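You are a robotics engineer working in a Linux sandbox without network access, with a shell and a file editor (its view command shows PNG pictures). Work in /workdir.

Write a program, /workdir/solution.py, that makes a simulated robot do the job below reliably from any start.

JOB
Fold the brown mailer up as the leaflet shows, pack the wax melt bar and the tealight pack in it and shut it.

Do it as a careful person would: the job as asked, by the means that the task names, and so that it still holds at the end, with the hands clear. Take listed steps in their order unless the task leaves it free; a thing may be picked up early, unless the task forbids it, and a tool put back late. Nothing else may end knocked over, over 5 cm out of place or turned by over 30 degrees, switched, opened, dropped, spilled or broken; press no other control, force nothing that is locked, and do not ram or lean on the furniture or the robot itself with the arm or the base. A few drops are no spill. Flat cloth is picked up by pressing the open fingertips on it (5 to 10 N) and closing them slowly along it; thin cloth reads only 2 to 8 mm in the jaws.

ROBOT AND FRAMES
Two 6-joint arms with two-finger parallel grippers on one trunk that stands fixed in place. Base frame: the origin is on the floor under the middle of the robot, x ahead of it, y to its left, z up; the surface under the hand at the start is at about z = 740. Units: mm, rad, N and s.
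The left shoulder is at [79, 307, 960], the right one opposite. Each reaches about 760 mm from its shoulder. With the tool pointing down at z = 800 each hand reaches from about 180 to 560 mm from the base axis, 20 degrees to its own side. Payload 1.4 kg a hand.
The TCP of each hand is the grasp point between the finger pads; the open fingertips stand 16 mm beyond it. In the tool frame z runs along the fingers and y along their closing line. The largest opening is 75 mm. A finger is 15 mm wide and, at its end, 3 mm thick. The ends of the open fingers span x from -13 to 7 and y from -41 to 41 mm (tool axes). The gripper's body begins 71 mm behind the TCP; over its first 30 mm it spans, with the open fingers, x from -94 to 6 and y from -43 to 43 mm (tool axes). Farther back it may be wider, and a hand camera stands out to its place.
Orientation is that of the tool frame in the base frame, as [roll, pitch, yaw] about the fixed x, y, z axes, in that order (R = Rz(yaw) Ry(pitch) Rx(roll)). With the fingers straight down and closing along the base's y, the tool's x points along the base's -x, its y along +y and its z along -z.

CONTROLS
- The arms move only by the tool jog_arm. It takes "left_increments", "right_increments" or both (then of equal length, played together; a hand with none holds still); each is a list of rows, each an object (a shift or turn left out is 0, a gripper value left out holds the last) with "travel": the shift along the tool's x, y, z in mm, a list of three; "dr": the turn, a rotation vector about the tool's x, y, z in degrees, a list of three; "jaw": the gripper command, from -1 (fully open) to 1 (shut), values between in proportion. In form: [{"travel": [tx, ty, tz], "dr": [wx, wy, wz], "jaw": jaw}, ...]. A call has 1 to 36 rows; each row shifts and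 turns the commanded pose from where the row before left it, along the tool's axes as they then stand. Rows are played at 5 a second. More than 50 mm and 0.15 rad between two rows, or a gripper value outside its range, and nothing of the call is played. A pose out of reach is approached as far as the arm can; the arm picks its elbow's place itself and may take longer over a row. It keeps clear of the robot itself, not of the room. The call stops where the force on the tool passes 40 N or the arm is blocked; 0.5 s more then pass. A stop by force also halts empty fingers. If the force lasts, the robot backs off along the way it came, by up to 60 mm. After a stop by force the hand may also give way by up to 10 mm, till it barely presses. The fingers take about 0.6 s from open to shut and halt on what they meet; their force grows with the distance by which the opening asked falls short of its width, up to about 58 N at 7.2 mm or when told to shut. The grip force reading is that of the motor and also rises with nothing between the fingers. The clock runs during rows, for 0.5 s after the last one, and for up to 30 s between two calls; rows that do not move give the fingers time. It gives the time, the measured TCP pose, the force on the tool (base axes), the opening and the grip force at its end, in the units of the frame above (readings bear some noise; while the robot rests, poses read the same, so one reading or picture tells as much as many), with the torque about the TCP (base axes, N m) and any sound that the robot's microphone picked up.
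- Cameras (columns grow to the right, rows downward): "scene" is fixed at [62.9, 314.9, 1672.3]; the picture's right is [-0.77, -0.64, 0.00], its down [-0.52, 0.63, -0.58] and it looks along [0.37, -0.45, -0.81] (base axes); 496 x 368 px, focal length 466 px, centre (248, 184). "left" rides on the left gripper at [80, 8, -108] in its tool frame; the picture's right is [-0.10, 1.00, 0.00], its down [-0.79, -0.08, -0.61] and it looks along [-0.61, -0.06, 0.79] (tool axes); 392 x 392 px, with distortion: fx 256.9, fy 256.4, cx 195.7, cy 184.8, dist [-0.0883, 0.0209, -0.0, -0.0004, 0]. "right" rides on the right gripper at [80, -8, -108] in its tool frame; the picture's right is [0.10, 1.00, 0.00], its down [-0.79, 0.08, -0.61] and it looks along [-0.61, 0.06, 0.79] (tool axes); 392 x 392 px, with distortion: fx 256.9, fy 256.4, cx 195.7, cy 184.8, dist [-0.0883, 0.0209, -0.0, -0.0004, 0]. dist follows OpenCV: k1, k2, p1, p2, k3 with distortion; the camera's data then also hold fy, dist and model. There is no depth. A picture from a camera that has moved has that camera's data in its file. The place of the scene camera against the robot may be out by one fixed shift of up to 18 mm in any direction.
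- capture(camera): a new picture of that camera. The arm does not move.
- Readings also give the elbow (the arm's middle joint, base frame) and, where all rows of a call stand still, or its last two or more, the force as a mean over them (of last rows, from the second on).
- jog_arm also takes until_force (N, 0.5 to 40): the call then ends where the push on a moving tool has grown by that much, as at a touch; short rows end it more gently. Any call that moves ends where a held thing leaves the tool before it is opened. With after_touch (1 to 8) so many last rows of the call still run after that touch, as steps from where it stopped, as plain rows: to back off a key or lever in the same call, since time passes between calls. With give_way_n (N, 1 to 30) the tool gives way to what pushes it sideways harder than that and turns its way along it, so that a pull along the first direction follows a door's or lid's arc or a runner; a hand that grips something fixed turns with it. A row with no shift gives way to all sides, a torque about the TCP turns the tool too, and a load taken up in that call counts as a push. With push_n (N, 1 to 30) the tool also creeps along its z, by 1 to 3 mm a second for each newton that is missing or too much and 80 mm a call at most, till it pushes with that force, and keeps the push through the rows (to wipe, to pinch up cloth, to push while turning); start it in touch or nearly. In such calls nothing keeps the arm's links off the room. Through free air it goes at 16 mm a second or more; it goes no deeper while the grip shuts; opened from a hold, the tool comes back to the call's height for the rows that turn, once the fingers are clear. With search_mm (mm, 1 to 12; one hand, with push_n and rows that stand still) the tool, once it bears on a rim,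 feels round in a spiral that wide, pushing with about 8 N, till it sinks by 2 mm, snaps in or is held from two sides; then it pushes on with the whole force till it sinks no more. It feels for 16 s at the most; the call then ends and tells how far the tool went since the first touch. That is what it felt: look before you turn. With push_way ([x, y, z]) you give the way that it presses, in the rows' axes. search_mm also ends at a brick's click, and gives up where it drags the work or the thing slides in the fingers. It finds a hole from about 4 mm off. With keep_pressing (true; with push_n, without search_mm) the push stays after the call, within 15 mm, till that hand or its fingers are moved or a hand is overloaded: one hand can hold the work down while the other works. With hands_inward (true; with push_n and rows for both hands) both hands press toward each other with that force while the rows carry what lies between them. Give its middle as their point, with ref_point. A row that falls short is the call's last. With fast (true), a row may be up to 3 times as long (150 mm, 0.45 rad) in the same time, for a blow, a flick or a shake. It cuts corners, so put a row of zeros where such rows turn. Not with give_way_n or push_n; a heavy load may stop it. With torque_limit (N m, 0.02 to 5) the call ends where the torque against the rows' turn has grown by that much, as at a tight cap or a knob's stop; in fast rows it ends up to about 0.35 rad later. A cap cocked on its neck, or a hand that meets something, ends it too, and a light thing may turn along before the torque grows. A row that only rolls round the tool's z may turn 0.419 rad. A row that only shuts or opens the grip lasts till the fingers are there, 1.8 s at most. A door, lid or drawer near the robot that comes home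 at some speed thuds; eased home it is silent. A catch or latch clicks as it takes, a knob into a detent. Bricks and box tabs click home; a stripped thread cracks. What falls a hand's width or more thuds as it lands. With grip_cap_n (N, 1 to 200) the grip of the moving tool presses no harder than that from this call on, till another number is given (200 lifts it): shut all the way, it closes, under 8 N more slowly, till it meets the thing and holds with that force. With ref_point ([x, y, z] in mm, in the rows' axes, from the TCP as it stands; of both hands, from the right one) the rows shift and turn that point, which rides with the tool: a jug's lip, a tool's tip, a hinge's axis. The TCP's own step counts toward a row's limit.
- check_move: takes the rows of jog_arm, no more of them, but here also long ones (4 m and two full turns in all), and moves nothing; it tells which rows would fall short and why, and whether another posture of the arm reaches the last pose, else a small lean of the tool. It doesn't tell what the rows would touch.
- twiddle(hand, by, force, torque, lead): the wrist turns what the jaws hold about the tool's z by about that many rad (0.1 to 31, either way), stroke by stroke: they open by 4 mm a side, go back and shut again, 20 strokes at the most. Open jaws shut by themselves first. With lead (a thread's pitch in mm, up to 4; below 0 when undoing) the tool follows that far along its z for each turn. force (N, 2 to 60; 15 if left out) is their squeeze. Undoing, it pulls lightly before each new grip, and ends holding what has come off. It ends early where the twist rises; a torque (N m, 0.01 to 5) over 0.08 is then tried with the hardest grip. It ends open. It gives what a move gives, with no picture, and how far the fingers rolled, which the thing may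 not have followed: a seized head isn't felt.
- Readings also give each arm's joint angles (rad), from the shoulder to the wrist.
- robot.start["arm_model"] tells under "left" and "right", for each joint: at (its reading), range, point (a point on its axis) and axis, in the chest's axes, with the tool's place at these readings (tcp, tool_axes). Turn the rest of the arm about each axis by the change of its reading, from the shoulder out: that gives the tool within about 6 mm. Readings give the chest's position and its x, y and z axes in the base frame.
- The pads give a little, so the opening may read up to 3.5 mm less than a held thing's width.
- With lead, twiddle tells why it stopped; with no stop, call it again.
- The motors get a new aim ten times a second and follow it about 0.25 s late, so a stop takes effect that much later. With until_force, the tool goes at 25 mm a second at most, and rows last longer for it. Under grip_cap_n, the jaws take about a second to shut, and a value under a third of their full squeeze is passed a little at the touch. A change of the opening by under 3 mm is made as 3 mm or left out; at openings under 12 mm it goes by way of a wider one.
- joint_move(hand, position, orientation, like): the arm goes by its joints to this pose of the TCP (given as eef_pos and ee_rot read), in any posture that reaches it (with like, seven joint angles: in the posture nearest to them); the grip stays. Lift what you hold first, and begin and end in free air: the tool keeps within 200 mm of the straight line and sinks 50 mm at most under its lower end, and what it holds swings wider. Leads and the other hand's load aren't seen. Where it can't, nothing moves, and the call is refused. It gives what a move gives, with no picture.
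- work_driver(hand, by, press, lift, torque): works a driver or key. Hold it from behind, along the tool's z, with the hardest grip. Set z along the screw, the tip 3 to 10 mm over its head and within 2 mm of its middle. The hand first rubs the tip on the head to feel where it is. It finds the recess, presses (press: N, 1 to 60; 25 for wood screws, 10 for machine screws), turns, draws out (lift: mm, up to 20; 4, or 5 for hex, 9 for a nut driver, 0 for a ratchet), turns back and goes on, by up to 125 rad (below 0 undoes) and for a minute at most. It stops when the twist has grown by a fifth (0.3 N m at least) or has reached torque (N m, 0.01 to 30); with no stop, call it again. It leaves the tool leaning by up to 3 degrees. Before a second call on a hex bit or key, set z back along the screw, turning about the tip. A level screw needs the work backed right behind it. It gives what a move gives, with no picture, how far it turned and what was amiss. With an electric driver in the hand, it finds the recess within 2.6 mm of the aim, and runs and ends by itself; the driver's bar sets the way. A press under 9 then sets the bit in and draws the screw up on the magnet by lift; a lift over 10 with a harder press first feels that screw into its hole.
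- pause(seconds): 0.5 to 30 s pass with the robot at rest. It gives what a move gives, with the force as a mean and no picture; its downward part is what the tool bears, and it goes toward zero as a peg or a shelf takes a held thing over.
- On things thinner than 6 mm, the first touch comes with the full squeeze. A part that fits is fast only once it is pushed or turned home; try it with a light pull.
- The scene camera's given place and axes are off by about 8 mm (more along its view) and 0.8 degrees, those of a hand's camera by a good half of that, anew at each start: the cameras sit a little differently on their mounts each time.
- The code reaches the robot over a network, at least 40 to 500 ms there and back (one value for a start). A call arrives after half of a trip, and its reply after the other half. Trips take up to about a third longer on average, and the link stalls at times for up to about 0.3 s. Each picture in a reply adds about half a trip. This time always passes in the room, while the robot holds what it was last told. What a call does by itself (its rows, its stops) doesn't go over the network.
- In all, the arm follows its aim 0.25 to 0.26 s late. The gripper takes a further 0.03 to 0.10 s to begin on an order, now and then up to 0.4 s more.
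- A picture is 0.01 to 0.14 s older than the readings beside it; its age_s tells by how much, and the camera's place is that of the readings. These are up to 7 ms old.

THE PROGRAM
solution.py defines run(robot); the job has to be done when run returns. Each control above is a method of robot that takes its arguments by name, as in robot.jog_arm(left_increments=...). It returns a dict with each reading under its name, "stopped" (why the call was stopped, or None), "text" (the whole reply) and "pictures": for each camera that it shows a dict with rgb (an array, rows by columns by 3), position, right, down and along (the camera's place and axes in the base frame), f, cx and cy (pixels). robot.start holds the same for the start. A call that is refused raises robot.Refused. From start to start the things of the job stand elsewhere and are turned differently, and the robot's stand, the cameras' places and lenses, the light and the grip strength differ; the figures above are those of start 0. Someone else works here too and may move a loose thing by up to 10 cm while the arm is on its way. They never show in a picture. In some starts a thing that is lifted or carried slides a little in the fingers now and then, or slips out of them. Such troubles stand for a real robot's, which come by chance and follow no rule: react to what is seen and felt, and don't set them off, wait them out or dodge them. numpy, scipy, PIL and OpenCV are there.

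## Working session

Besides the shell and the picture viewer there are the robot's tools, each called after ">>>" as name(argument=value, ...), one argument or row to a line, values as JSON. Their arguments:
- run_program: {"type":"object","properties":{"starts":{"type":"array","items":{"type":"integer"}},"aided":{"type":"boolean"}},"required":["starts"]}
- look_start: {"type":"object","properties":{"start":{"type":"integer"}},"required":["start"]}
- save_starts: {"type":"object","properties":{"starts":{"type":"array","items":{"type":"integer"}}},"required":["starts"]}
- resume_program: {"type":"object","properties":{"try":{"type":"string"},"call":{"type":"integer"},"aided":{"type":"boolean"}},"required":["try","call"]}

Start 0 reads:
time_s: 0.0
left_eef_pos: [295.8, 410.9, 947.1]
left_ee_rot: [3.14, -0.019, -3.133]
left_force: [0.4, -0.8, -0.6]
left_ft_torque: [0.02, 0.02, 0.03]
left_opening: 74.9
left_finger_force: 0.2
left_joint angles: [-0.374, 0.134, 0.0, 1.817, 1.208, 1.58, -0.365]
left_elbow: [111.9, 320.0, 1221.8]
right_eef_pos: [374.0, -310.2, 950.8]
right_ee_rot: [3.129, 0.0, -3.126]
right_force: [0.2, 1.1, -0.2]
right_ft_torque: [-0.01, -0.05, 0.0]
right_opening: 74.9
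right_finger_force: 0.0
right_joint angles: [-0.033, 0.335, 0.0, 1.55, 1.258, 1.559, -0.049]
right_elbow: [166.7, -303.0, 1208.9]
chest position: [-0.1, -0.1, 959.9]
chest axes: [[1.0, 0.0, 0.0], [0.0, 1.0, 0.0], [0.0, 0.0, 1.0]]
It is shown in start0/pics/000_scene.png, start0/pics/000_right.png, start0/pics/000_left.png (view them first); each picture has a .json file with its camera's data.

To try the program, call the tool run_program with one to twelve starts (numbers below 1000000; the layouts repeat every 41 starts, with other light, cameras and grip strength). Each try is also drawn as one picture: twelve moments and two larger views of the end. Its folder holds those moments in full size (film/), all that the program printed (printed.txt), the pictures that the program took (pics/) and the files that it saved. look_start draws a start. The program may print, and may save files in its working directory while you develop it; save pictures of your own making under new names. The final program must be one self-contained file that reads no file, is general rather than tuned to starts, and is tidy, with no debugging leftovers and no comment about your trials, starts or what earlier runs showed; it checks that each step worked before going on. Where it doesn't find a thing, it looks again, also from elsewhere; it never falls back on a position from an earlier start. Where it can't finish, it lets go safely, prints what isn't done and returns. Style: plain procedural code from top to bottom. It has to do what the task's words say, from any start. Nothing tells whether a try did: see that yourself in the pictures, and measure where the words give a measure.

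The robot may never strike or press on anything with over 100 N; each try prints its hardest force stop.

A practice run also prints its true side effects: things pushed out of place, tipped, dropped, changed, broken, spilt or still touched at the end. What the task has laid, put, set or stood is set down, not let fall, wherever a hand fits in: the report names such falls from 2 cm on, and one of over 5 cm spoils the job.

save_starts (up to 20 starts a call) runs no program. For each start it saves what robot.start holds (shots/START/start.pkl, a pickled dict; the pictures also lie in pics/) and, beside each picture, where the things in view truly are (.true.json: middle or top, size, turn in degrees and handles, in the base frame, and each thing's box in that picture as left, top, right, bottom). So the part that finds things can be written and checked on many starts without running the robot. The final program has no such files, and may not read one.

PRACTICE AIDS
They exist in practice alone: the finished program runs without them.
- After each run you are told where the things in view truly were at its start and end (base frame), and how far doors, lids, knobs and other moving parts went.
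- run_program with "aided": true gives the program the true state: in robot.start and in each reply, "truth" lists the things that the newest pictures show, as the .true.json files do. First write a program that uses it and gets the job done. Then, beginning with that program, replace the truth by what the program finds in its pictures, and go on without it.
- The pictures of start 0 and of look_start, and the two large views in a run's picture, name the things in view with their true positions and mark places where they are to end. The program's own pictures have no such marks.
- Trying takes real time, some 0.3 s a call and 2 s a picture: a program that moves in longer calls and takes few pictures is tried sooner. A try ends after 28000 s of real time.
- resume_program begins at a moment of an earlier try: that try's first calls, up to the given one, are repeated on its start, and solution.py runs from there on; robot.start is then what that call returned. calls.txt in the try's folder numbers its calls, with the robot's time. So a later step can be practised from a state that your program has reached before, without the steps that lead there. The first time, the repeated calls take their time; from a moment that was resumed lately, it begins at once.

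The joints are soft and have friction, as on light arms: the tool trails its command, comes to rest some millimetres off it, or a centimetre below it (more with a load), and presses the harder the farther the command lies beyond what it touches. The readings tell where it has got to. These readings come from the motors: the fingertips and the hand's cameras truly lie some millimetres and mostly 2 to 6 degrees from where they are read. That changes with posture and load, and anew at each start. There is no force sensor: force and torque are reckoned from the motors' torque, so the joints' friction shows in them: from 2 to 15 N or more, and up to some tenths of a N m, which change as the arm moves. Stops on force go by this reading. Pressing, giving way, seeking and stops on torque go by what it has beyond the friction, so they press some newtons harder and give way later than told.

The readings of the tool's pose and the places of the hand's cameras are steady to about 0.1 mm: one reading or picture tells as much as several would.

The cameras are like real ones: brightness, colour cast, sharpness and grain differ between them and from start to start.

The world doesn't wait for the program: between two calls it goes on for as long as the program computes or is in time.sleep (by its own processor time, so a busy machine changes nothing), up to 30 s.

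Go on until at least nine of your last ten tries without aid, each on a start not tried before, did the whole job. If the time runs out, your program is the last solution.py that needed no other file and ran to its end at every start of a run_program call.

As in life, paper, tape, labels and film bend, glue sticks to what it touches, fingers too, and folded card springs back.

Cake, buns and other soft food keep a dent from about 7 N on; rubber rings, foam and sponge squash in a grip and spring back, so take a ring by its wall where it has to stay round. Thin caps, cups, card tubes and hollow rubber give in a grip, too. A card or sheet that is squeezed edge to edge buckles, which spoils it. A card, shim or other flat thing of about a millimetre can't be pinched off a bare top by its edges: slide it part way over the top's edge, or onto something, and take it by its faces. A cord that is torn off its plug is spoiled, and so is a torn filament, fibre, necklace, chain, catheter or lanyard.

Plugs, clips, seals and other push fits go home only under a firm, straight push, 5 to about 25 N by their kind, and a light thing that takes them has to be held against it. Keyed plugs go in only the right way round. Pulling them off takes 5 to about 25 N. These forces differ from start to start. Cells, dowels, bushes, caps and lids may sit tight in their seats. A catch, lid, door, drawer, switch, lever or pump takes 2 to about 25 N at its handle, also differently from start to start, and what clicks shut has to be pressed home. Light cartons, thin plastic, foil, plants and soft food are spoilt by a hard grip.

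```bash
cd /workdir; ls -laR . | head -50; cat start0/pics/*.json; nproc; free -g; python3 -c "import cv2, scipy, numpy; print(cv2.__version__, scipy.__version__, numpy.__version__)"
```

```text
.:
total 16
drwxr-xr-x  4 agent agent 4096 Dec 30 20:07 .
drwxr-xr-x 22 root  root  4096 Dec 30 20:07 ..
drwxr-xr-x  2 agent agent 4096 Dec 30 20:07 pics
drwxr-xr-x  3 agent agent 4096 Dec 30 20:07 start0

./pics:
total 8
drwxr-xr-x 2 agent agent 4096 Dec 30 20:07 .
drwxr-xr-x 4 agent agent 4096 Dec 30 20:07 ..

./start0:
total 12
drwxr-xr-x 3 agent agent 4096 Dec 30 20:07 .
drwxr-xr-x 4 agent agent 4096 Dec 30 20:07 ..
drwxr-xr-x 2 agent agent 4096 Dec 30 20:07 pics

./start0/pics:
total 720
drwxr-xr-x 2 agent agent   4096 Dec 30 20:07 .
drwxr-xr-x 3 agent agent   4096 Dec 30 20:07 ..
-rw-r--r-- 1 agent agent    274 Jan  1  1970 000_left.json
-rw-r--r-- 1 agent agent 189475 Jan  1  1970 000_left.png
-rw-r--r-- 1 agent agent    274 Jan  1  1970 000_right.json
-rw-r--r-- 1 agent agent 207483 Jan  1  1970 000_right.png
-rw-r--r-- 1 agent agent    195 Jan  1  1970 000_scene.json
-rw-r--r-- 1 agent agent 314631 Jan  1  1970 000_scene.png
{"position": [218.3, 418.4, 1056.5], "right": [0.0874, 0.9962, -0.002], "down": [0.7989, -0.0689, 0.5975], "along": [0.5951, -0.0538, -0.8018], "f": 256.9, "cx": 195.7, "cy": 184.8, "fy": 256.4, "dist": [-0.0883, 0.0209, -0.0, -0.0004, 0], "model": "radial", "age_s": 0.036}{"position": [295.1, -320.8, 1058.1], "right": [-0.1145, 0.9934, 0.0102], "down": [0.7857, 0.0842, 0.6129], "along": [0.6079, 0.0781, -0.7901], "f": 256.9, "cx": 195.7, "cy": 184.8, "fy": 256.4, "dist": [-0.0883, 0.0209, -0.0, -0.0004, 0], "model": "radial", "age_s": 0.026}{"position": [62.9, 314.9, 1672.3], "right": [-0.772, -0.6356, 0.0], "down": [-0.5156, 0.6263, -0.5848], "along":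 [0.3717, -0.4514, -0.8112], "f": 466.4, "cx": 248.0, "cy": 184.0, "age_s": 0.049}2
               total        used        free      shared  buff/cache   available
Mem:               3           0           3           0           0           3
Swap:              0           0           0
4.12.0 1.16.1 2.3.5
```

View /workdir/start0/pics/000_scene.png

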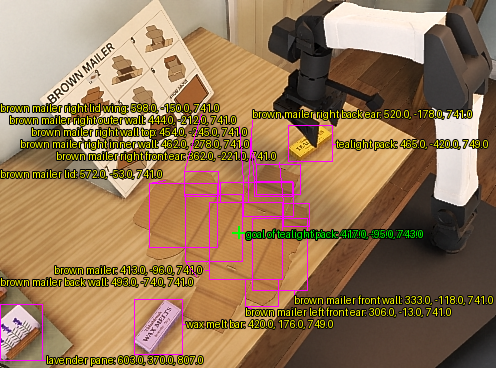

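View /workdir/start0/pics/000_right.png

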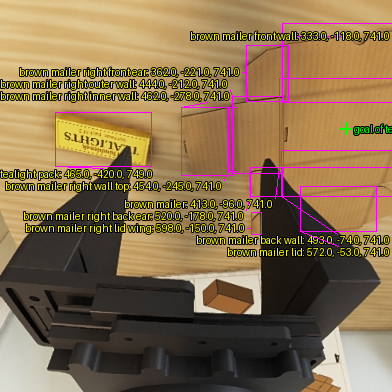

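View /workdir/start0/pics/000_left.png

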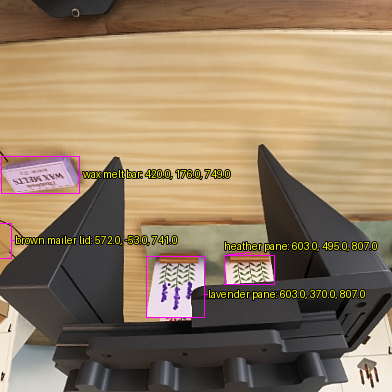

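>>> save_starts(
  starts=[0,1,2,3,4,5,6,7,8,9,10,11,12,13,14,15,16,17,18,19],
)

```text
shots/0: start.pkl, pics/000_scene.true.json, pics/000_right.true.json, pics/000_left.true.json
shots/1: start.pkl, pics/000_scene.true.json, pics/000_right.true.json, pics/000_left.true.json
shots/2: start.pkl, pics/000_scene.true.json, pics/000_right.true.json, pics/000_left.true.json
shots/3: start.pkl, pics/000_scene.true.json, pics/000_right.true.json, pics/000_left.true.json
shots/4: start.pkl, pics/000_scene.true.json, pics/000_right.true.json, pics/000_left.true.json
shots/5: start.pkl, pics/000_scene.true.json, pics/000_right.true.json, pics/000_left.true.json
shots/6: start.pkl, pics/000_scene.true.json, pics/000_right.true.json, pics/000_left.true.json
shots/7: start.pkl, pics/000_scene.true.json, pics/000_right.true.json, pics/000_left.true.json
shots/8: start.pkl, pics/000_scene.true.json, pics/000_right.true.json, pics/000_left.true.json
shots/9: start.pkl, pics/000_scene.true.json, pics/000_right.true.json, pics/000_left.true.json
shots/10: start.pkl, pics/000_scene.true.json, pics/000_right.true.json, pics/000_left.true.json
shots/11: start.pkl, pics/000_scene.true.json, pics/000_right.true.json, pics/000_left.true.json
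shots/12: start.pkl, pics/000_scene.true.json, pics/000_right.true.json, pics/000_left.true.json
shots/13: start.pkl, pics/000_scene.true.json, pics/000_right.true.json, pics/000_left.true.json
shots/14: start.pkl, pics/000_scene.true.json, pics/000_right.true.json, pics/000_left.true.json
shots/15: start.pkl, pics/000_scene.true.json, pics/000_right.true.json, pics/000_left.true.json
shots/16: start.pkl, pics/000_scene.true.json, pics/000_right.true.json, pics/000_left.true.json
shots/17: start.pkl, pics/000_scene.true.json, pics/000_right.true.json, pics/000_left.true.json
shots/18: start.pkl, pics/000_scene.true.json, pics/000_right.true.json, pics/000_left.true.json
shots/19: start.pkl, pics/000_scene.true.json, pics/000_right.true.json, pics/000_left.true.json
```

>>> look_start(
  start=1,
)

```text
time_s: 0.0
left_eef_pos: [310.8, 362.2, 951.2]
left_ee_rot: [-3.14, -0.02, -3.13]
left_force: [1.4, 0.1, -0.9]
left_ft_torque: [0.03, 0.0, -0.02]
left_opening: 74.9
left_finger_force: 0.1
left_joint angles: [-0.208, 0.134, 0.0, 1.799, 1.227, 1.573, -0.195]
left_elbow: [114.0, 310.9, 1222.1]
right_eef_pos: [336.0, -336.1, 952.2]
right_ee_rot: [3.136, 0.004, -3.126]
right_force: [-0.4, -0.4, -0.2]
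right_ft_torque: [0.03, 0.06, 0.01]
right_opening: 74.9
right_finger_force: 0.1
right_joint angles: [-0.113, 0.194, 0.0, 1.723, 1.223, 1.564, -0.129]
right_elbow: [130.1, -307.9, 1219.0]
chest position: [0.1, -0.1, 960.1]
chest axes: [[1.0, 0.0, 0.0], [0.0, 1.0, 0.0], [0.0, 0.0, 1.0]]
pictures: runs/002_start1/pics/000_scene.png, runs/002_start1/pics/000_right.png, runs/002_start1/pics/000_left.png
```

```bash
cd /workdir; ls -R shots/0 runs; python3 - <<'E'
import pickle, json
s=pickle.load(open('shots/0/start.pkl','rb'))
for k,v in s.items():
    if k=='pictures':
        for c,p in v.items(): print(c,{a:(b.shape if hasattr(b,'shape') and b.ndim==3 else b) for a,b in p.items()})
    else: print(k,':',v)
for c in ['scene','right','left']:
    print(c)
    t=json.load(open(f'shots/0/pics/000_{c}.true.json'))
    if isinstance(t,list):
        for x in t: print(x)
    else: print(json.dumps(t))
E
```

```text
runs:
002_start1

runs/002_start1:
pics

runs/002_start1/pics:
000_left.json
000_left.png
000_right.json
000_right.png
000_scene.json
000_scene.png

shots/0:
pics
start.pkl

shots/0/pics:
000_left.json
000_left.png
000_left.true.json
000_right.json
000_right.png
000_right.true.json
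000_scene.json
000_scene.png
000_scene.true.json
stopped : None
text : time_s: 0.0
left_eef_pos: [295.8, 410.9, 947.1]
left_ee_rot: [3.14, -0.019, -3.133]
left_force: [0.4, -0.8, -0.6]
left_ft_torque: [0.02, 0.02, 0.03]
left_opening: 74.9
left_finger_force: 0.2
left_joint angles: [-0.374, 0.134, 0.0, 1.817, 1.208, 1.58, -0.365]
left_elbow: [111.9, 320.0, 1221.8]
right_eef_pos: [374.0, -310.2, 950.8]
right_ee_rot: [3.129, 0.0, -3.126]
right_force: [0.2, 1.1, -0.2]
right_ft_torque: [-0.01, -0.05, 0.0]
right_opening: 74.9
right_finger_force: 0.0
right_joint angles: [-0.033, 0.335, 0.0, 1.55, 1.258, 1.559, -0.049]
right_elbow: [166.7, -303.0, 1208.9]
chest position: [-0.1, -0.1, 959.9]
chest axes: [[1.0, 0.0, 0.0], [0.0, 1.0, 0.0], [0.0, 0.0, 1.0]]
time_s : 0.0
left_eef_pos : [295.8, 410.9, 947.1]
left_ee_rot : [3.14, -0.019, -3.133]
left_force : [0.4, -0.8, -0.6]
left_ft_torque : [0.02, 0.02, 0.03]
left_opening : 74.9
left_finger_force : 0.2
left_joint angles : [-0.374, 0.134, 0.0, 1.817, 1.208, 1.58, -0.365]
left_elbow : [111.9, 320.0, 1221.8]
right_eef_pos : [374.0, -310.2, 950.8]
right_ee_rot : [3.129, 0.0, -3.126]
right_force : [0.2, 1.1, -0.2]
right_ft_torque : [-0.01, -0.05, 0.0]
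right_opening : 74.9
right_finger_force : 0.0
right_joint angles : [-0.033, 0.335, 0.0, 1.55, 1.258, 1.559, -0.049]
right_elbow : [166.7, -303.0, 1208.9]
chest position : [-0.1, -0.1, 959.9]
chest axes : [[1.0, 0.0, 0.0], [0.0, 1.0, 0.0], [0.0, 0.0, 1.0]]
scene {'position': array([  62.9,  314.9, 1672.3]), 'right': array([-0.772 , -0.6356,  0.    ]), 'down': array([-0.5156,  0.6263, -0.5848]), 'along': array([ 0.3717, -0.4514, -0.8112]), 'f': 466.4, 'cx': 248.0, 'cy': 184.0, 'age_s': 0.049, 'rgb': (368, 496, 3)}
right {'position': array([ 295.1, -320.8, 1058.1]), 'right': array([-0.1145,  0.9934,  0.0102]), 'down': array([0.7857, 0.0842, 0.6129]), 'along': array([ 0.6079,  0.0781, -0.7901]), 'f': 256.9, 'cx': 195.7, 'cy': 184.8, 'fy': 256.4, 'dist': array([-0.0883,  0.0209, -0.    , -0.0004,  0.    ]), 'model': 'radial', 'age_s': 0.026, 'rgb': (392, 392, 3)}
left {'position': array([ 218.3,  418.4, 1056.5]), 'right': array([ 0.0874,  0.9962, -0.002 ]), 'down': array([ 0.7989, -0.0689,  0.5975]), 'along': array([ 0.5951, -0.0538, -0.8018]), 'f': 256.9, 'cx': 195.7, 'cy': 184.8, 'fy': 256.4, 'dist': array([-0.0883,  0.0209, -0.    , -0.0004,  0.    ]), 'model': 'radial', 'age_s': 0.036, 'rgb': (392, 392, 3)}
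arm_model : {'left': {'at': [-0.37367, 0.13422, 0.0, 1.81619, 1.20794, 1.57882, -0.36425], 'range': [[-2.58309, 3.01942], [-1.53589, 2.05949], [0.0, 0.0], [0.03491, 3.05433], [-1.53589, 1.53589], [0.03491, 3.10669], [-2.05949, 2.05949]], 'point': [[60.0, 300.0, -40.9], [78.6, 307.3, 0.0], [78.6, 307.3, 0.0], [111.5, 320.2, 261.6], [344.1, 411.4, 226.6], [379.7, 425.3, 151.9], [342.2, 411.0, 117.3]], 'axis': [[0.0, 0.0, -1.0], [-0.3651, 0.931, 0.0], [0.0, 0.0, 0.0], [-0.3651, 0.931, 0.0], [-0.3651, 0.931, 0.0], [0.9309, 0.365, -0.0167], [0.0185, -0.0014, 0.9998]], 'slides': [False, False, False, False, False, False, False], 'tcp': [295.8, 410.8, -12.9], 'tool_axes': [[-0.9998, -0.0093, 0.0185], [-0.0093, 1.0, 0.0016], [-0.0185, 0.0014, -0.9998]]}, 'right': {'at': [-0.03246, 0.33441, 0.0, 1.54968, 1.25803, 1.5591, -0.04852], 'range': [[-2.58309, 3.01942], [-1.53589, 2.05949], [0.0, 0.0], [0.03491, 3.05433], [-1.53589, 1.53589], [0.03491, 3.10669], [-2.05949, 2.05949]], 'point': [[60.0, -300.0, -40.9], [80.0, -300.6, 0.0], [80.0, -300.6, 0.0], [166.6, -303.4, 249.4], [418.0, -311.6, 231.0], [457.5, -312.9, 156.9], [418.0, -311.2, 121.7]], 'axis': [[0.0, 0.0, 1.0], [0.0324, 0.9995, 0.0], [0.0, 0.0, 0.0], [0.0324, 0.9995, 0.0], [0.0324, 0.9995, 0.0], [-0.9995, 0.0324, 0.0006], [-0.0002, 0.0118, -0.9999]], 'slides': [False, False, False, False, False, False, False], 'tcp': [373.9, -310.3, -9.3], 'tool_axes': [[-0.9999, -0.0161, 0.0], [-0.0161, 0.9998, 0.0118], [-0.0002, 0.0118, -0.9999]]}}
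scene
{"time_s": 0.0, "things": [{"name": "brown mailer", "centre": [413.0, -96.0, 741.0], "size": [176.0, 103.0, 3.0], "yaw": -75.0, "tilt": 0, "foot_top_z": [740.0, 743.0], "box": [209, 202, 282, 279]}, {"name": "wax melt bar", "centre": [420.0, 176.0, 749.0], "size": [100.0, 42.0, 18.0], "yaw": -83.0, "tilt": 0, "foot_top_z": [740.0, 758.0], "box": [134, 299, 182, 354]}, {"name": "brown mailer inside", "top": [417.0, -95.0, 743.0], "size": [132.0, 76.0], "yaw": -75.0}, {"name": "tealight pack", "centre": [465.0, -420.0, 749.0], "size": [120.0, 42.0, 19.0], "yaw": -99.0, "tilt": 0, "foot_top_z": [740.0, 759.0], "box": [288, 125, 332, 161]}, {"name": "brown mailer right front ear", "centre": [362.0, -221.0, 741.0], "handles": [[371.0, -236.0, 741.0]], "moves": "turns", "axis": [-0.97, -0.26, 0.0], "pivot": [354.0, -200.0, 741.0], "now": -0.0, "shut_open": [90.0, 0.0], "box": [283, 203, 309, 226]}, {"name": "brown mailer right inner wall", "centre": [462.0, -278.0, 741.0], "handles": [[468.0, -301.0, 741.0]], "moves": "turns", "axis": [-0.97, -0.26, 0.0], "pivot": [454.0, -249.0, 741.0], "now": -0.0, "shut_open": [90.0, 0.0], "box": [256, 164, 300, 194]}, {"name": "brown mailer right wall top", "centre": [454.0, -245.0, 741.0], "moves": "turns", "axis": [-0.97, -0.26, 0.0], "pivot": [453.0, -242.0, 741.0], "now": -0.0, "shut_open": [90.0, 0.0], "box": [254, 181, 292, 196]}, {"name": "brown mailer right outer wall", "centre": [444.0, -212.0, 741.0], "moves": "turns", "axis": [-0.97, -0.26, 0.0], "pivot": [436.0, -181.0, 741.0], "now": -0.0, "shut_open": [90.0, 0.0], "box": [243, 182, 293, 216]}, {"name": "brown mailer right back ear", "centre": [520.0, -178.0, 741.0], "handles": [[521.0, -196.0, 741.0]], "moves": "turns", "axis": [-0.97, -0.26, 0.0], "pivot": [516.0, -156.0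, 741.0], "now": 0.0, "shut_open": [90.0, 0.0], "box": [220, 182, 248, 202]}, {"name": "brown mailer front wall", "centre": [333.0, -118.0, 741.0], "moves": "turns", "axis": [-0.26, 0.97, 0.0], "pivot": [363.0, -109.0, 741.0], "now": 0.0, "shut_open": [90.0, 0.0], "box": [252, 218, 307, 290]}, {"name": "brown mailer back wall", "centre": [493.0, -74.0, 741.0], "moves": "turns", "axis": [0.26, -0.97, 0.0], "pivot": [463.0, -82.0, 741.0], "now": -0.0, "shut_open": [90.0, 0.0], "box": [185, 194, 242, 261]}, {"name": "lavender pane", "centre": [603.0, 370.0, 807.0], "size": [87.0, 3.0, 112.0], "yaw": -90.0, "tilt": 0, "foot_top_z": [751.0, 863.0], "box": [0, 304, 42, 360]}, {"name": "brown mailer right lid wing", "centre": [598.0, -150.0, 741.0], "handles": [[613.0, -169.0, 741.0]], "moves": "turns", "axis": [-0.97, -0.26, 0.0], "pivot": [590.0, -128.0, 741.0], "now": 0.0, "shut_open": [90.0, 0.0], "box": [184, 171, 218, 196]}, {"name": "heather pane", "centre": [603.0, 495.0, 807.0], "size": [87.0, 3.0, 112.0], "yaw": -90.0, "tilt": 0, "foot_top_z": [751.0, 863.0]}, {"name": "brown mailer left front ear", "centre": [306.0, -13.0, 741.0], "handles": [[306.0, 4.0, 741.0]], "moves": "turns", "axis": [0.97, 0.26, 0.0], "pivot": [310.0, -36.0, 741.0], "now": -0.0, "shut_open": [90.0, 0.0], "box": [245, 279, 278, 306]}, {"name": "brown mailer lid", "centre": [572.0, -53.0, 741.0], "moves": "turns", "axis": [0.26, -0.97, 0.0], "pivot": [524.0, -66.0, 741.0], "now": -0.0, "shut_open": [90.0, 0.0], "box": [149, 183, 217, 247]}]}
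right
{"time_s": 0.0, "things": [{"name": "brown mailer", "centre": [413.0, -96.0, 741.0], "size": [176.0, 103.0, 3.0], "yaw": -75.0, "tilt": 0, "foot_top_z": [740.0, 743.0], "box": [279, 78, 410, 167]}, {"name": "wax melt bar", "centre": [420.0, 176.0, 749.0], "size": [100.0, 42.0, 18.0], "yaw": -83.0, "tilt": 0, "foot_top_z": [740.0, 758.0]}, {"name": "brown mailer inside", "top": [417.0, -95.0, 743.0], "size": [132.0, 76.0], "yaw": -75.0}, {"name": "tealight pack", "centre": [465.0, -420.0, 749.0], "size": [120.0, 42.0, 19.0], "yaw": -99.0, "tilt": 0, "foot_top_z": [740.0, 759.0], "box": [55, 112, 151, 166]}, {"name": "brown mailer right front ear", "centre": [362.0, -221.0, 741.0], "handles": [[371.0, -236.0, 741.0]], "moves": "turns", "axis": [-0.97, -0.26, 0.0], "pivot": [354.0, -200.0, 741.0], "now": -0.0, "shut_open": [90.0, 0.0], "box": [246, 45, 288, 101]}, {"name": "brown mailer right inner wall", "centre": [462.0, -278.0, 741.0], "handles": [[468.0, -301.0, 741.0]], "moves": "turns", "axis": [-0.97, -0.26, 0.0], "pivot": [454.0, -249.0, 741.0], "now": -0.0, "shut_open": [90.0, 0.0], "box": [181, 107, 233, 175]}, {"name": "brown mailer right wall top", "centre": [454.0, -245.0, 741.0], "moves": "turns", "axis": [-0.97, -0.26, 0.0], "pivot": [453.0, -242.0, 741.0], "now": -0.0, "shut_open": [90.0, 0.0], "box": [228, 107, 237, 171]}, {"name": "brown mailer right outer wall", "centre": [444.0, -212.0, 741.0], "moves": "turns", "axis": [-0.97, -0.26, 0.0], "pivot": [436.0, -181.0, 741.0], "now": -0.0, "shut_open": [90.0, 0.0], "box": [232, 96, 283, 173]}, {"name": "brown mailer right back ear", "centre": [520.0, -178.0, 741.0], "handles": [[521.0, -196.0, 741.0]], "moves": "turns", "axis": [-0.97, -0.26, 0.0], "pivot": [516.0, -156.0, 741.0], "now": 0.0, "shut_open":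 [90.0, 0.0], "box": [250, 167, 282, 196]}, {"name": "brown mailer front wall", "centre": [333.0, -118.0, 741.0], "moves": "turns", "axis": [-0.26, 0.97, 0.0], "pivot": [363.0, -109.0, 741.0], "now": 0.0, "shut_open": [90.0, 0.0], "box": [282, 23, 409, 102]}, {"name": "brown mailer back wall", "centre": [493.0, -74.0, 741.0], "moves": "turns", "axis": [0.26, -0.97, 0.0], "pivot": [463.0, -82.0, 741.0], "now": -0.0, "shut_open": [90.0, 0.0], "box": [281, 150, 393, 196]}, {"name": "lavender pane", "centre": [603.0, 370.0, 807.0], "size": [87.0, 3.0, 112.0], "yaw": -90.0, "tilt": 0, "foot_top_z": [751.0, 863.0]}, {"name": "brown mailer right lid wing", "centre": [598.0, -150.0, 741.0], "handles": [[613.0, -169.0, 741.0]], "moves": "turns", "axis": [-0.97, -0.26, 0.0], "pivot": [590.0, -128.0, 741.0], "now": 0.0, "shut_open": [90.0, 0.0], "box": [251, 212, 261, 234]}, {"name": "heather pane", "centre": [603.0, 495.0, 807.0], "size": [87.0, 3.0, 112.0], "yaw": -90.0, "tilt": 0, "foot_top_z": [751.0, 863.0]}, {"name": "brown mailer left front ear", "centre": [306.0, -13.0, 741.0], "handles": [[306.0, 4.0, 741.0]], "moves": "turns", "axis": [0.97, 0.26, 0.0], "pivot": [310.0, -36.0, 741.0], "now": -0.0, "shut_open": [90.0, 0.0]}, {"name": "brown mailer lid", "centre": [572.0, -53.0, 741.0], "moves": "turns", "axis": [0.26, -0.97, 0.0], "pivot": [524.0, -66.0, 741.0], "now": -0.0, "shut_open": [90.0, 0.0], "box": [300, 186, 376, 231]}]}
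left
{"time_s": 0.0, "things": [{"name": "brown mailer", "centre": [413.0, -96.0, 741.0], "size": [176.0, 103.0, 3.0], "yaw": -75.0, "tilt": 0, "foot_top_z": [740.0, 743.0]}, {"name": "wax melt bar", "centre": [420.0, 176.0, 749.0], "size": [100.0, 42.0, 18.0], "yaw": -83.0, "tilt": 0, "foot_top_z": [740.0, 758.0], "box": [1, 156, 79, 193]}, {"name": "brown mailer inside", "top": [417.0, -95.0, 743.0], "size": [132.0, 76.0], "yaw": -75.0}, {"name": "tealight pack", "centre": [465.0, -420.0, 749.0], "size": [120.0, 42.0, 19.0], "yaw": -99.0, "tilt": 0, "foot_top_z": [740.0, 759.0]}, {"name": "brown mailer right front ear", "centre": [362.0, -221.0, 741.0], "handles": [[371.0, -236.0, 741.0]], "moves": "turns", "axis": [-0.97, -0.26, 0.0], "pivot": [354.0, -200.0, 741.0], "now": -0.0, "shut_open": [90.0, 0.0]}, {"name": "brown mailer right inner wall", "centre": [462.0, -278.0, 741.0], "handles": [[468.0, -301.0, 741.0]], "moves": "turns", "axis": [-0.97, -0.26, 0.0], "pivot": [454.0, -249.0, 741.0], "now": -0.0, "shut_open": [90.0, 0.0]}, {"name": "brown mailer right wall top", "centre": [454.0, -245.0, 741.0], "moves": "turns", "axis": [-0.97, -0.26, 0.0], "pivot": [453.0, -242.0, 741.0], "now": -0.0, "shut_open": [90.0, 0.0]}, {"name": "brown mailer right outer wall", "centre": [444.0, -212.0, 741.0], "moves": "turns", "axis": [-0.97, -0.26, 0.0], "pivot": [436.0, -181.0, 741.0], "now": -0.0, "shut_open": [90.0, 0.0]}, {"name": "brown mailer right back ear", "centre": [520.0, -178.0, 741.0], "handles": [[521.0, -196.0, 741.0]], "moves": "turns", "axis": [-0.97, -0.26, 0.0], "pivot": [516.0, -156.0, 741.0], "now": 0.0, "shut_open": [90.0, 0.0]}, {"name": "brown mailer front wall", "centre": [333.0, -118.0, 741.0], "moves": "turns", "axis": [-0.26, 0.97, 0.0], "pivot": [363.0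, -109.0, 741.0], "now": 0.0, "shut_open": [90.0, 0.0]}, {"name": "brown mailer back wall", "centre": [493.0, -74.0, 741.0], "moves": "turns", "axis": [0.26, -0.97, 0.0], "pivot": [463.0, -82.0, 741.0], "now": -0.0, "shut_open": [90.0, 0.0]}, {"name": "lavender pane", "centre": [603.0, 370.0, 807.0], "size": [87.0, 3.0, 112.0], "yaw": -90.0, "tilt": 0, "foot_top_z": [751.0, 863.0], "box": [146, 256, 204, 317]}, {"name": "brown mailer right lid wing", "centre": [598.0, -150.0, 741.0], "handles": [[613.0, -169.0, 741.0]], "moves": "turns", "axis": [-0.97, -0.26, 0.0], "pivot": [590.0, -128.0, 741.0], "now": 0.0, "shut_open": [90.0, 0.0]}, {"name": "heather pane", "centre": [603.0, 495.0, 807.0], "size": [87.0, 3.0, 112.0], "yaw": -90.0, "tilt": 0, "foot_top_z": [751.0, 863.0], "box": [224, 255, 274, 284]}, {"name": "brown mailer left front ear", "centre": [306.0, -13.0, 741.0], "handles": [[306.0, 4.0, 741.0]], "moves": "turns", "axis": [0.97, 0.26, 0.0], "pivot": [310.0, -36.0, 741.0], "now": -0.0, "shut_open": [90.0, 0.0]}, {"name": "brown mailer lid", "centre": [572.0, -53.0, 741.0], "moves": "turns", "axis": [0.26, -0.97, 0.0], "pivot": [524.0, -66.0, 741.0], "now": -0.0, "shut_open": [90.0, 0.0], "box": [-19, 223, 11, 258]}]}
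```

```bash
cd /workdir; mkdir -p v; python3 - <<'E'
import pickle, cv2, numpy as np
ims=[]
for i in range(12):
    s=pickle.load(open(f'shots/{i}/start.pkl','rb'))
    ims.append(s['pictures']['scene']['rgb'][:,:,::-1])
m=np.vstack([np.hstack(ims[i*3:i*3+3]) for i in range(4)])
cv2.imwrite('v/m.png',m)
cv2.imwrite('v/s0.png',cv2.resize(ims[0],None,fx=3,fy=3,interpolation=cv2.INTER_CUBIC))
E
```

```text
(no output)
```

View /workdir/v/s0.png

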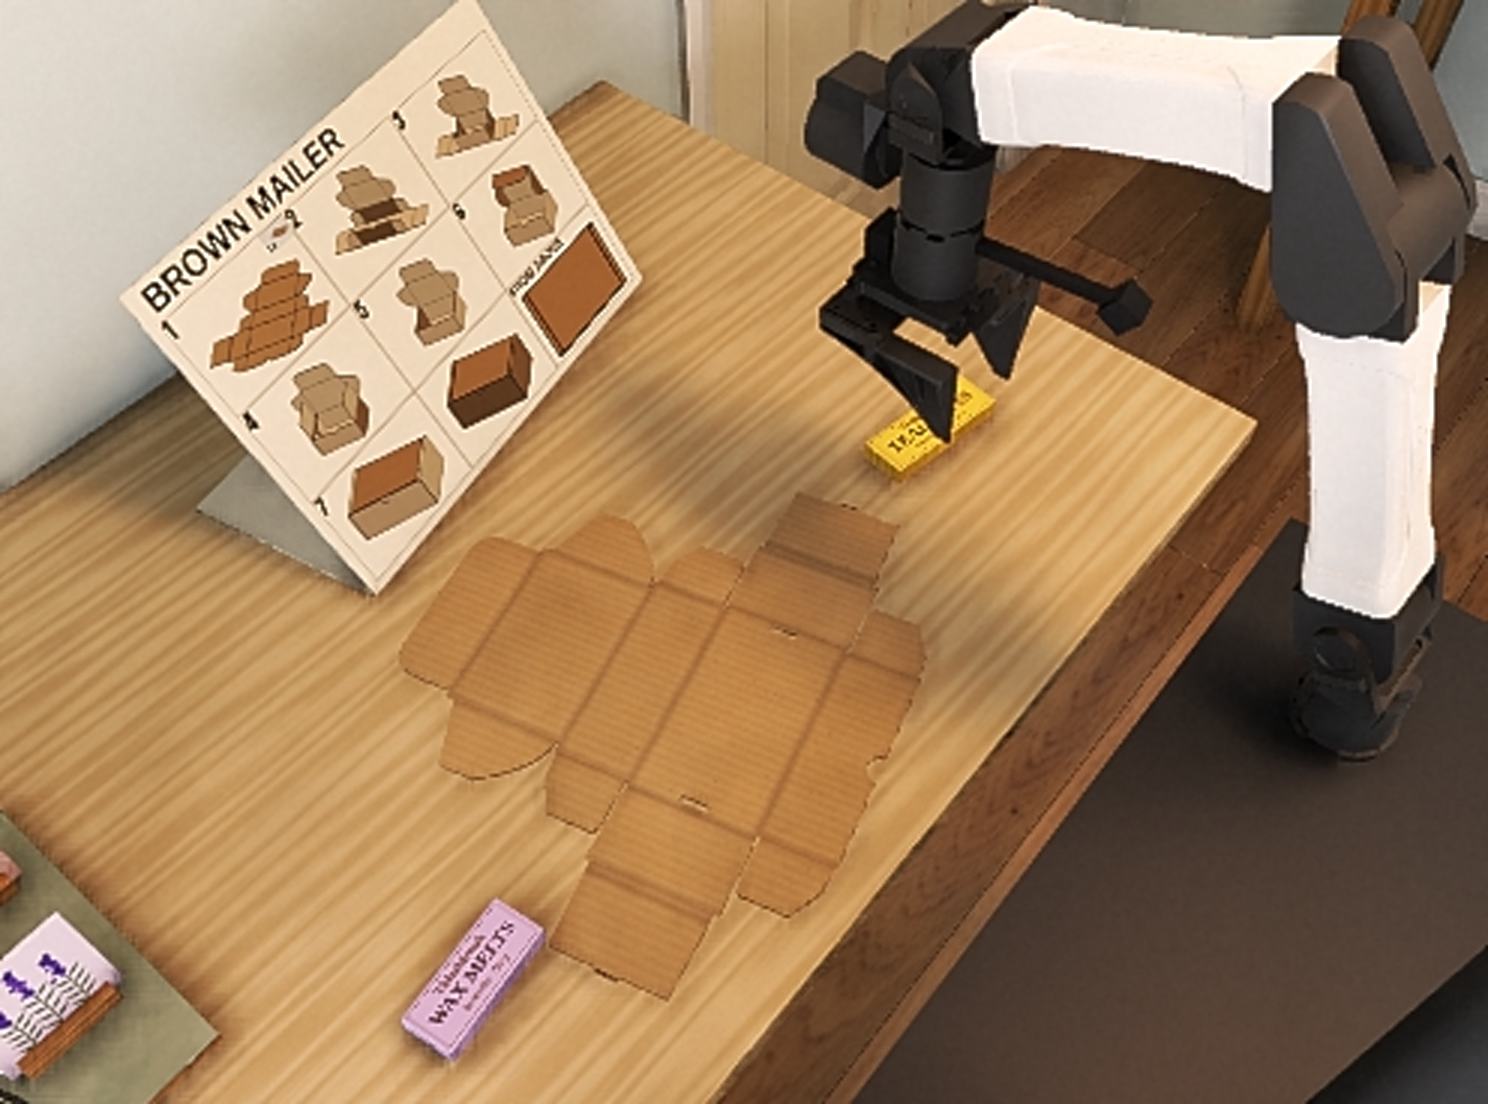

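View /workdir/v/m.png

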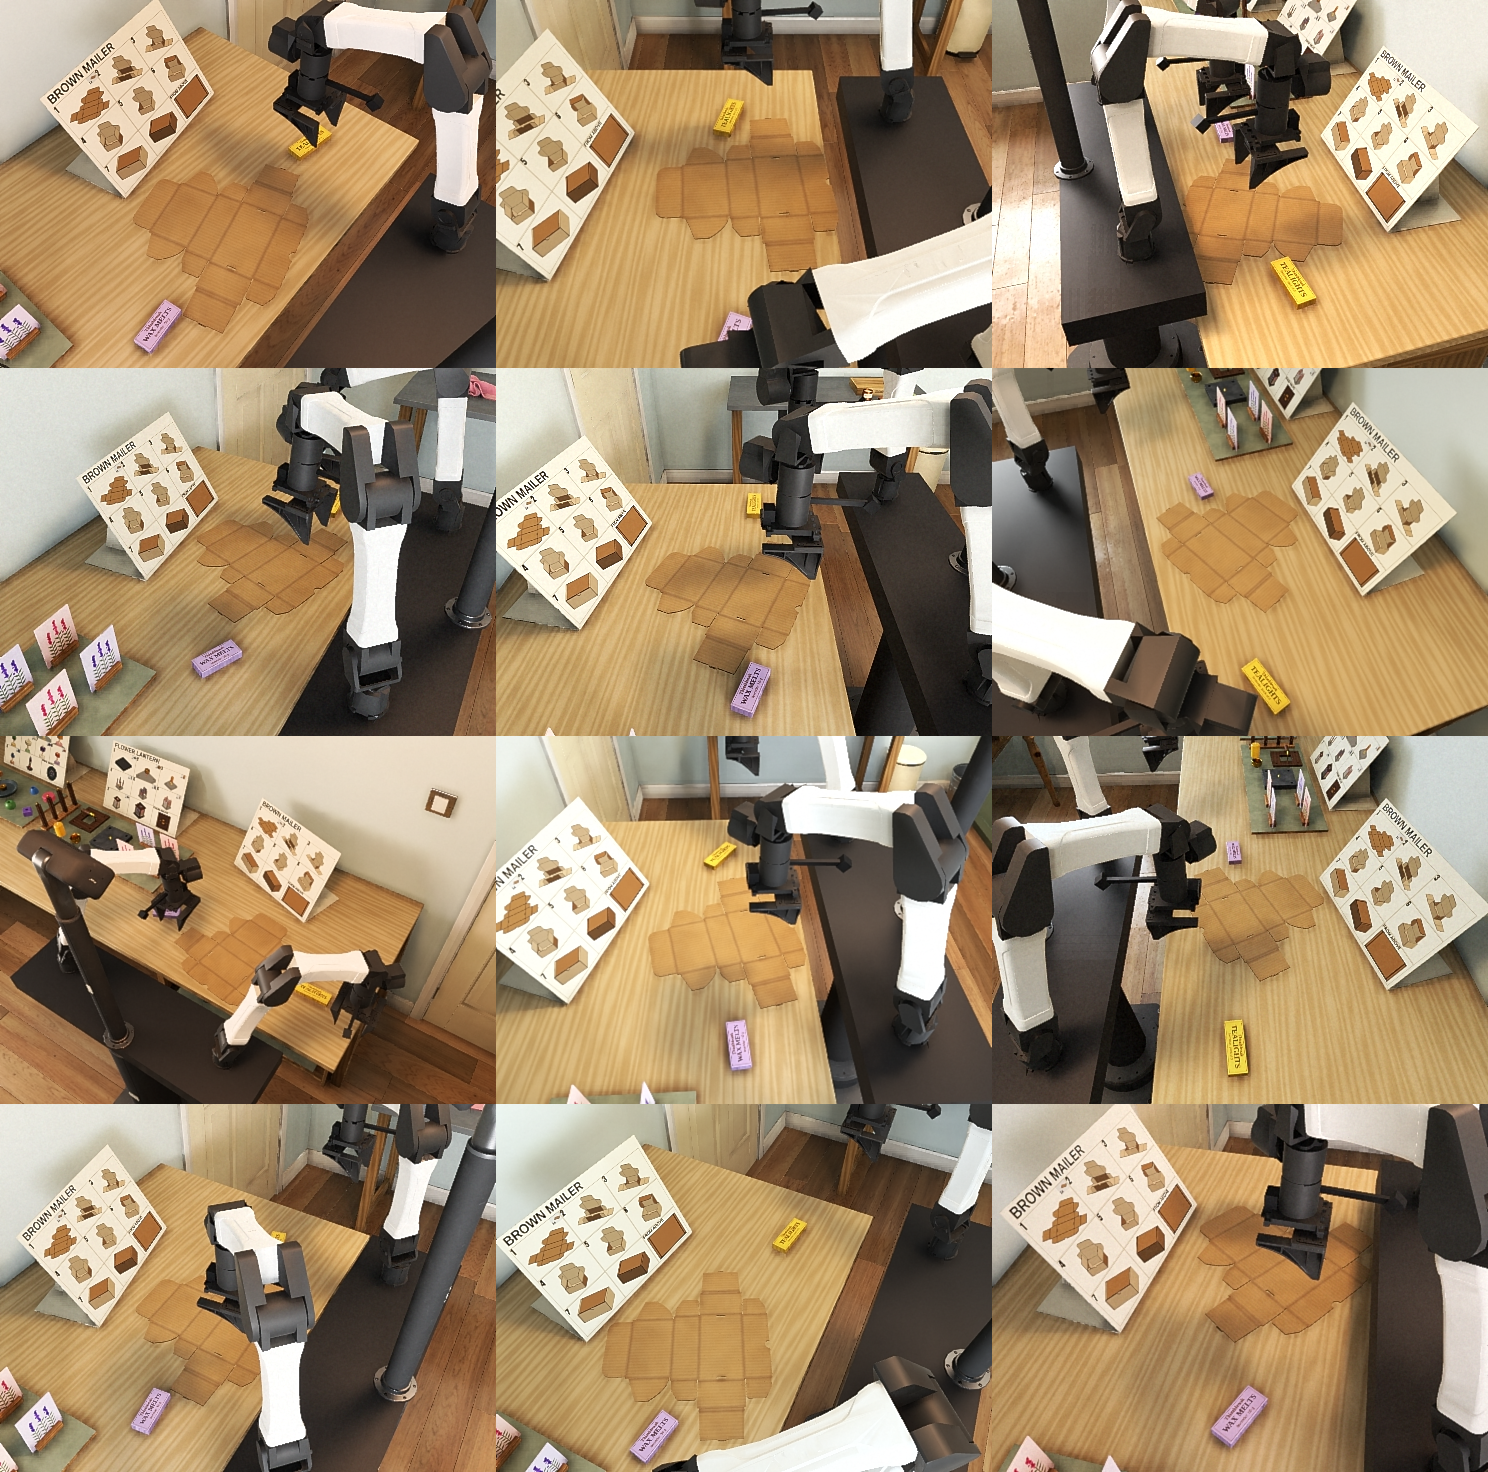

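>>> save_starts(
  starts=[20,21,22,23,24,25,26,27,28,29,30,31,32,33,34,35,36,37,38,39],
)

```text
shots/20: start.pkl, pics/000_scene.true.json, pics/000_right.true.json, pics/000_left.true.json
shots/21: start.pkl, pics/000_scene.true.json, pics/000_right.true.json, pics/000_left.true.json
shots/22: start.pkl, pics/000_scene.true.json, pics/000_right.true.json, pics/000_left.true.json
shots/23: start.pkl, pics/000_scene.true.json, pics/000_right.true.json, pics/000_left.true.json
shots/24: start.pkl, pics/000_scene.true.json, pics/000_right.true.json, pics/000_left.true.json
shots/25: start.pkl, pics/000_scene.true.json, pics/000_right.true.json, pics/000_left.true.json
shots/26: start.pkl, pics/000_scene.true.json, pics/000_right.true.json, pics/000_left.true.json
shots/27: start.pkl, pics/000_scene.true.json, pics/000_right.true.json, pics/000_left.true.json
shots/28: start.pkl, pics/000_scene.true.json, pics/000_right.true.json, pics/000_left.true.json
shots/29: start.pkl, pics/000_scene.true.json, pics/000_right.true.json, pics/000_left.true.json
shots/30: start.pkl, pics/000_scene.true.json, pics/000_right.true.json, pics/000_left.true.json
shots/31: start.pkl, pics/000_scene.true.json, pics/000_right.true.json, pics/000_left.true.json
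shots/32: start.pkl, pics/000_scene.true.json, pics/000_right.true.json, pics/000_left.true.json
shots/33: start.pkl, pics/000_scene.true.json, pics/000_right.true.json, pics/000_left.true.json
shots/34: start.pkl, pics/000_scene.true.json, pics/000_right.true.json, pics/000_left.true.json
shots/35: start.pkl, pics/000_scene.true.json, pics/000_right.true.json, pics/000_left.true.json
shots/36: start.pkl, pics/000_scene.true.json, pics/000_right.true.json, pics/000_left.true.json
shots/37: start.pkl, pics/000_scene.true.json, pics/000_right.true.json, pics/000_left.true.json
shots/38: start.pkl, pics/000_scene.true.json, pics/000_right.true.json, pics/000_left.true.json
shots/39: start.pkl, pics/000_scene.true.json, pics/000_right.true.json, pics/000_left.true.json
```

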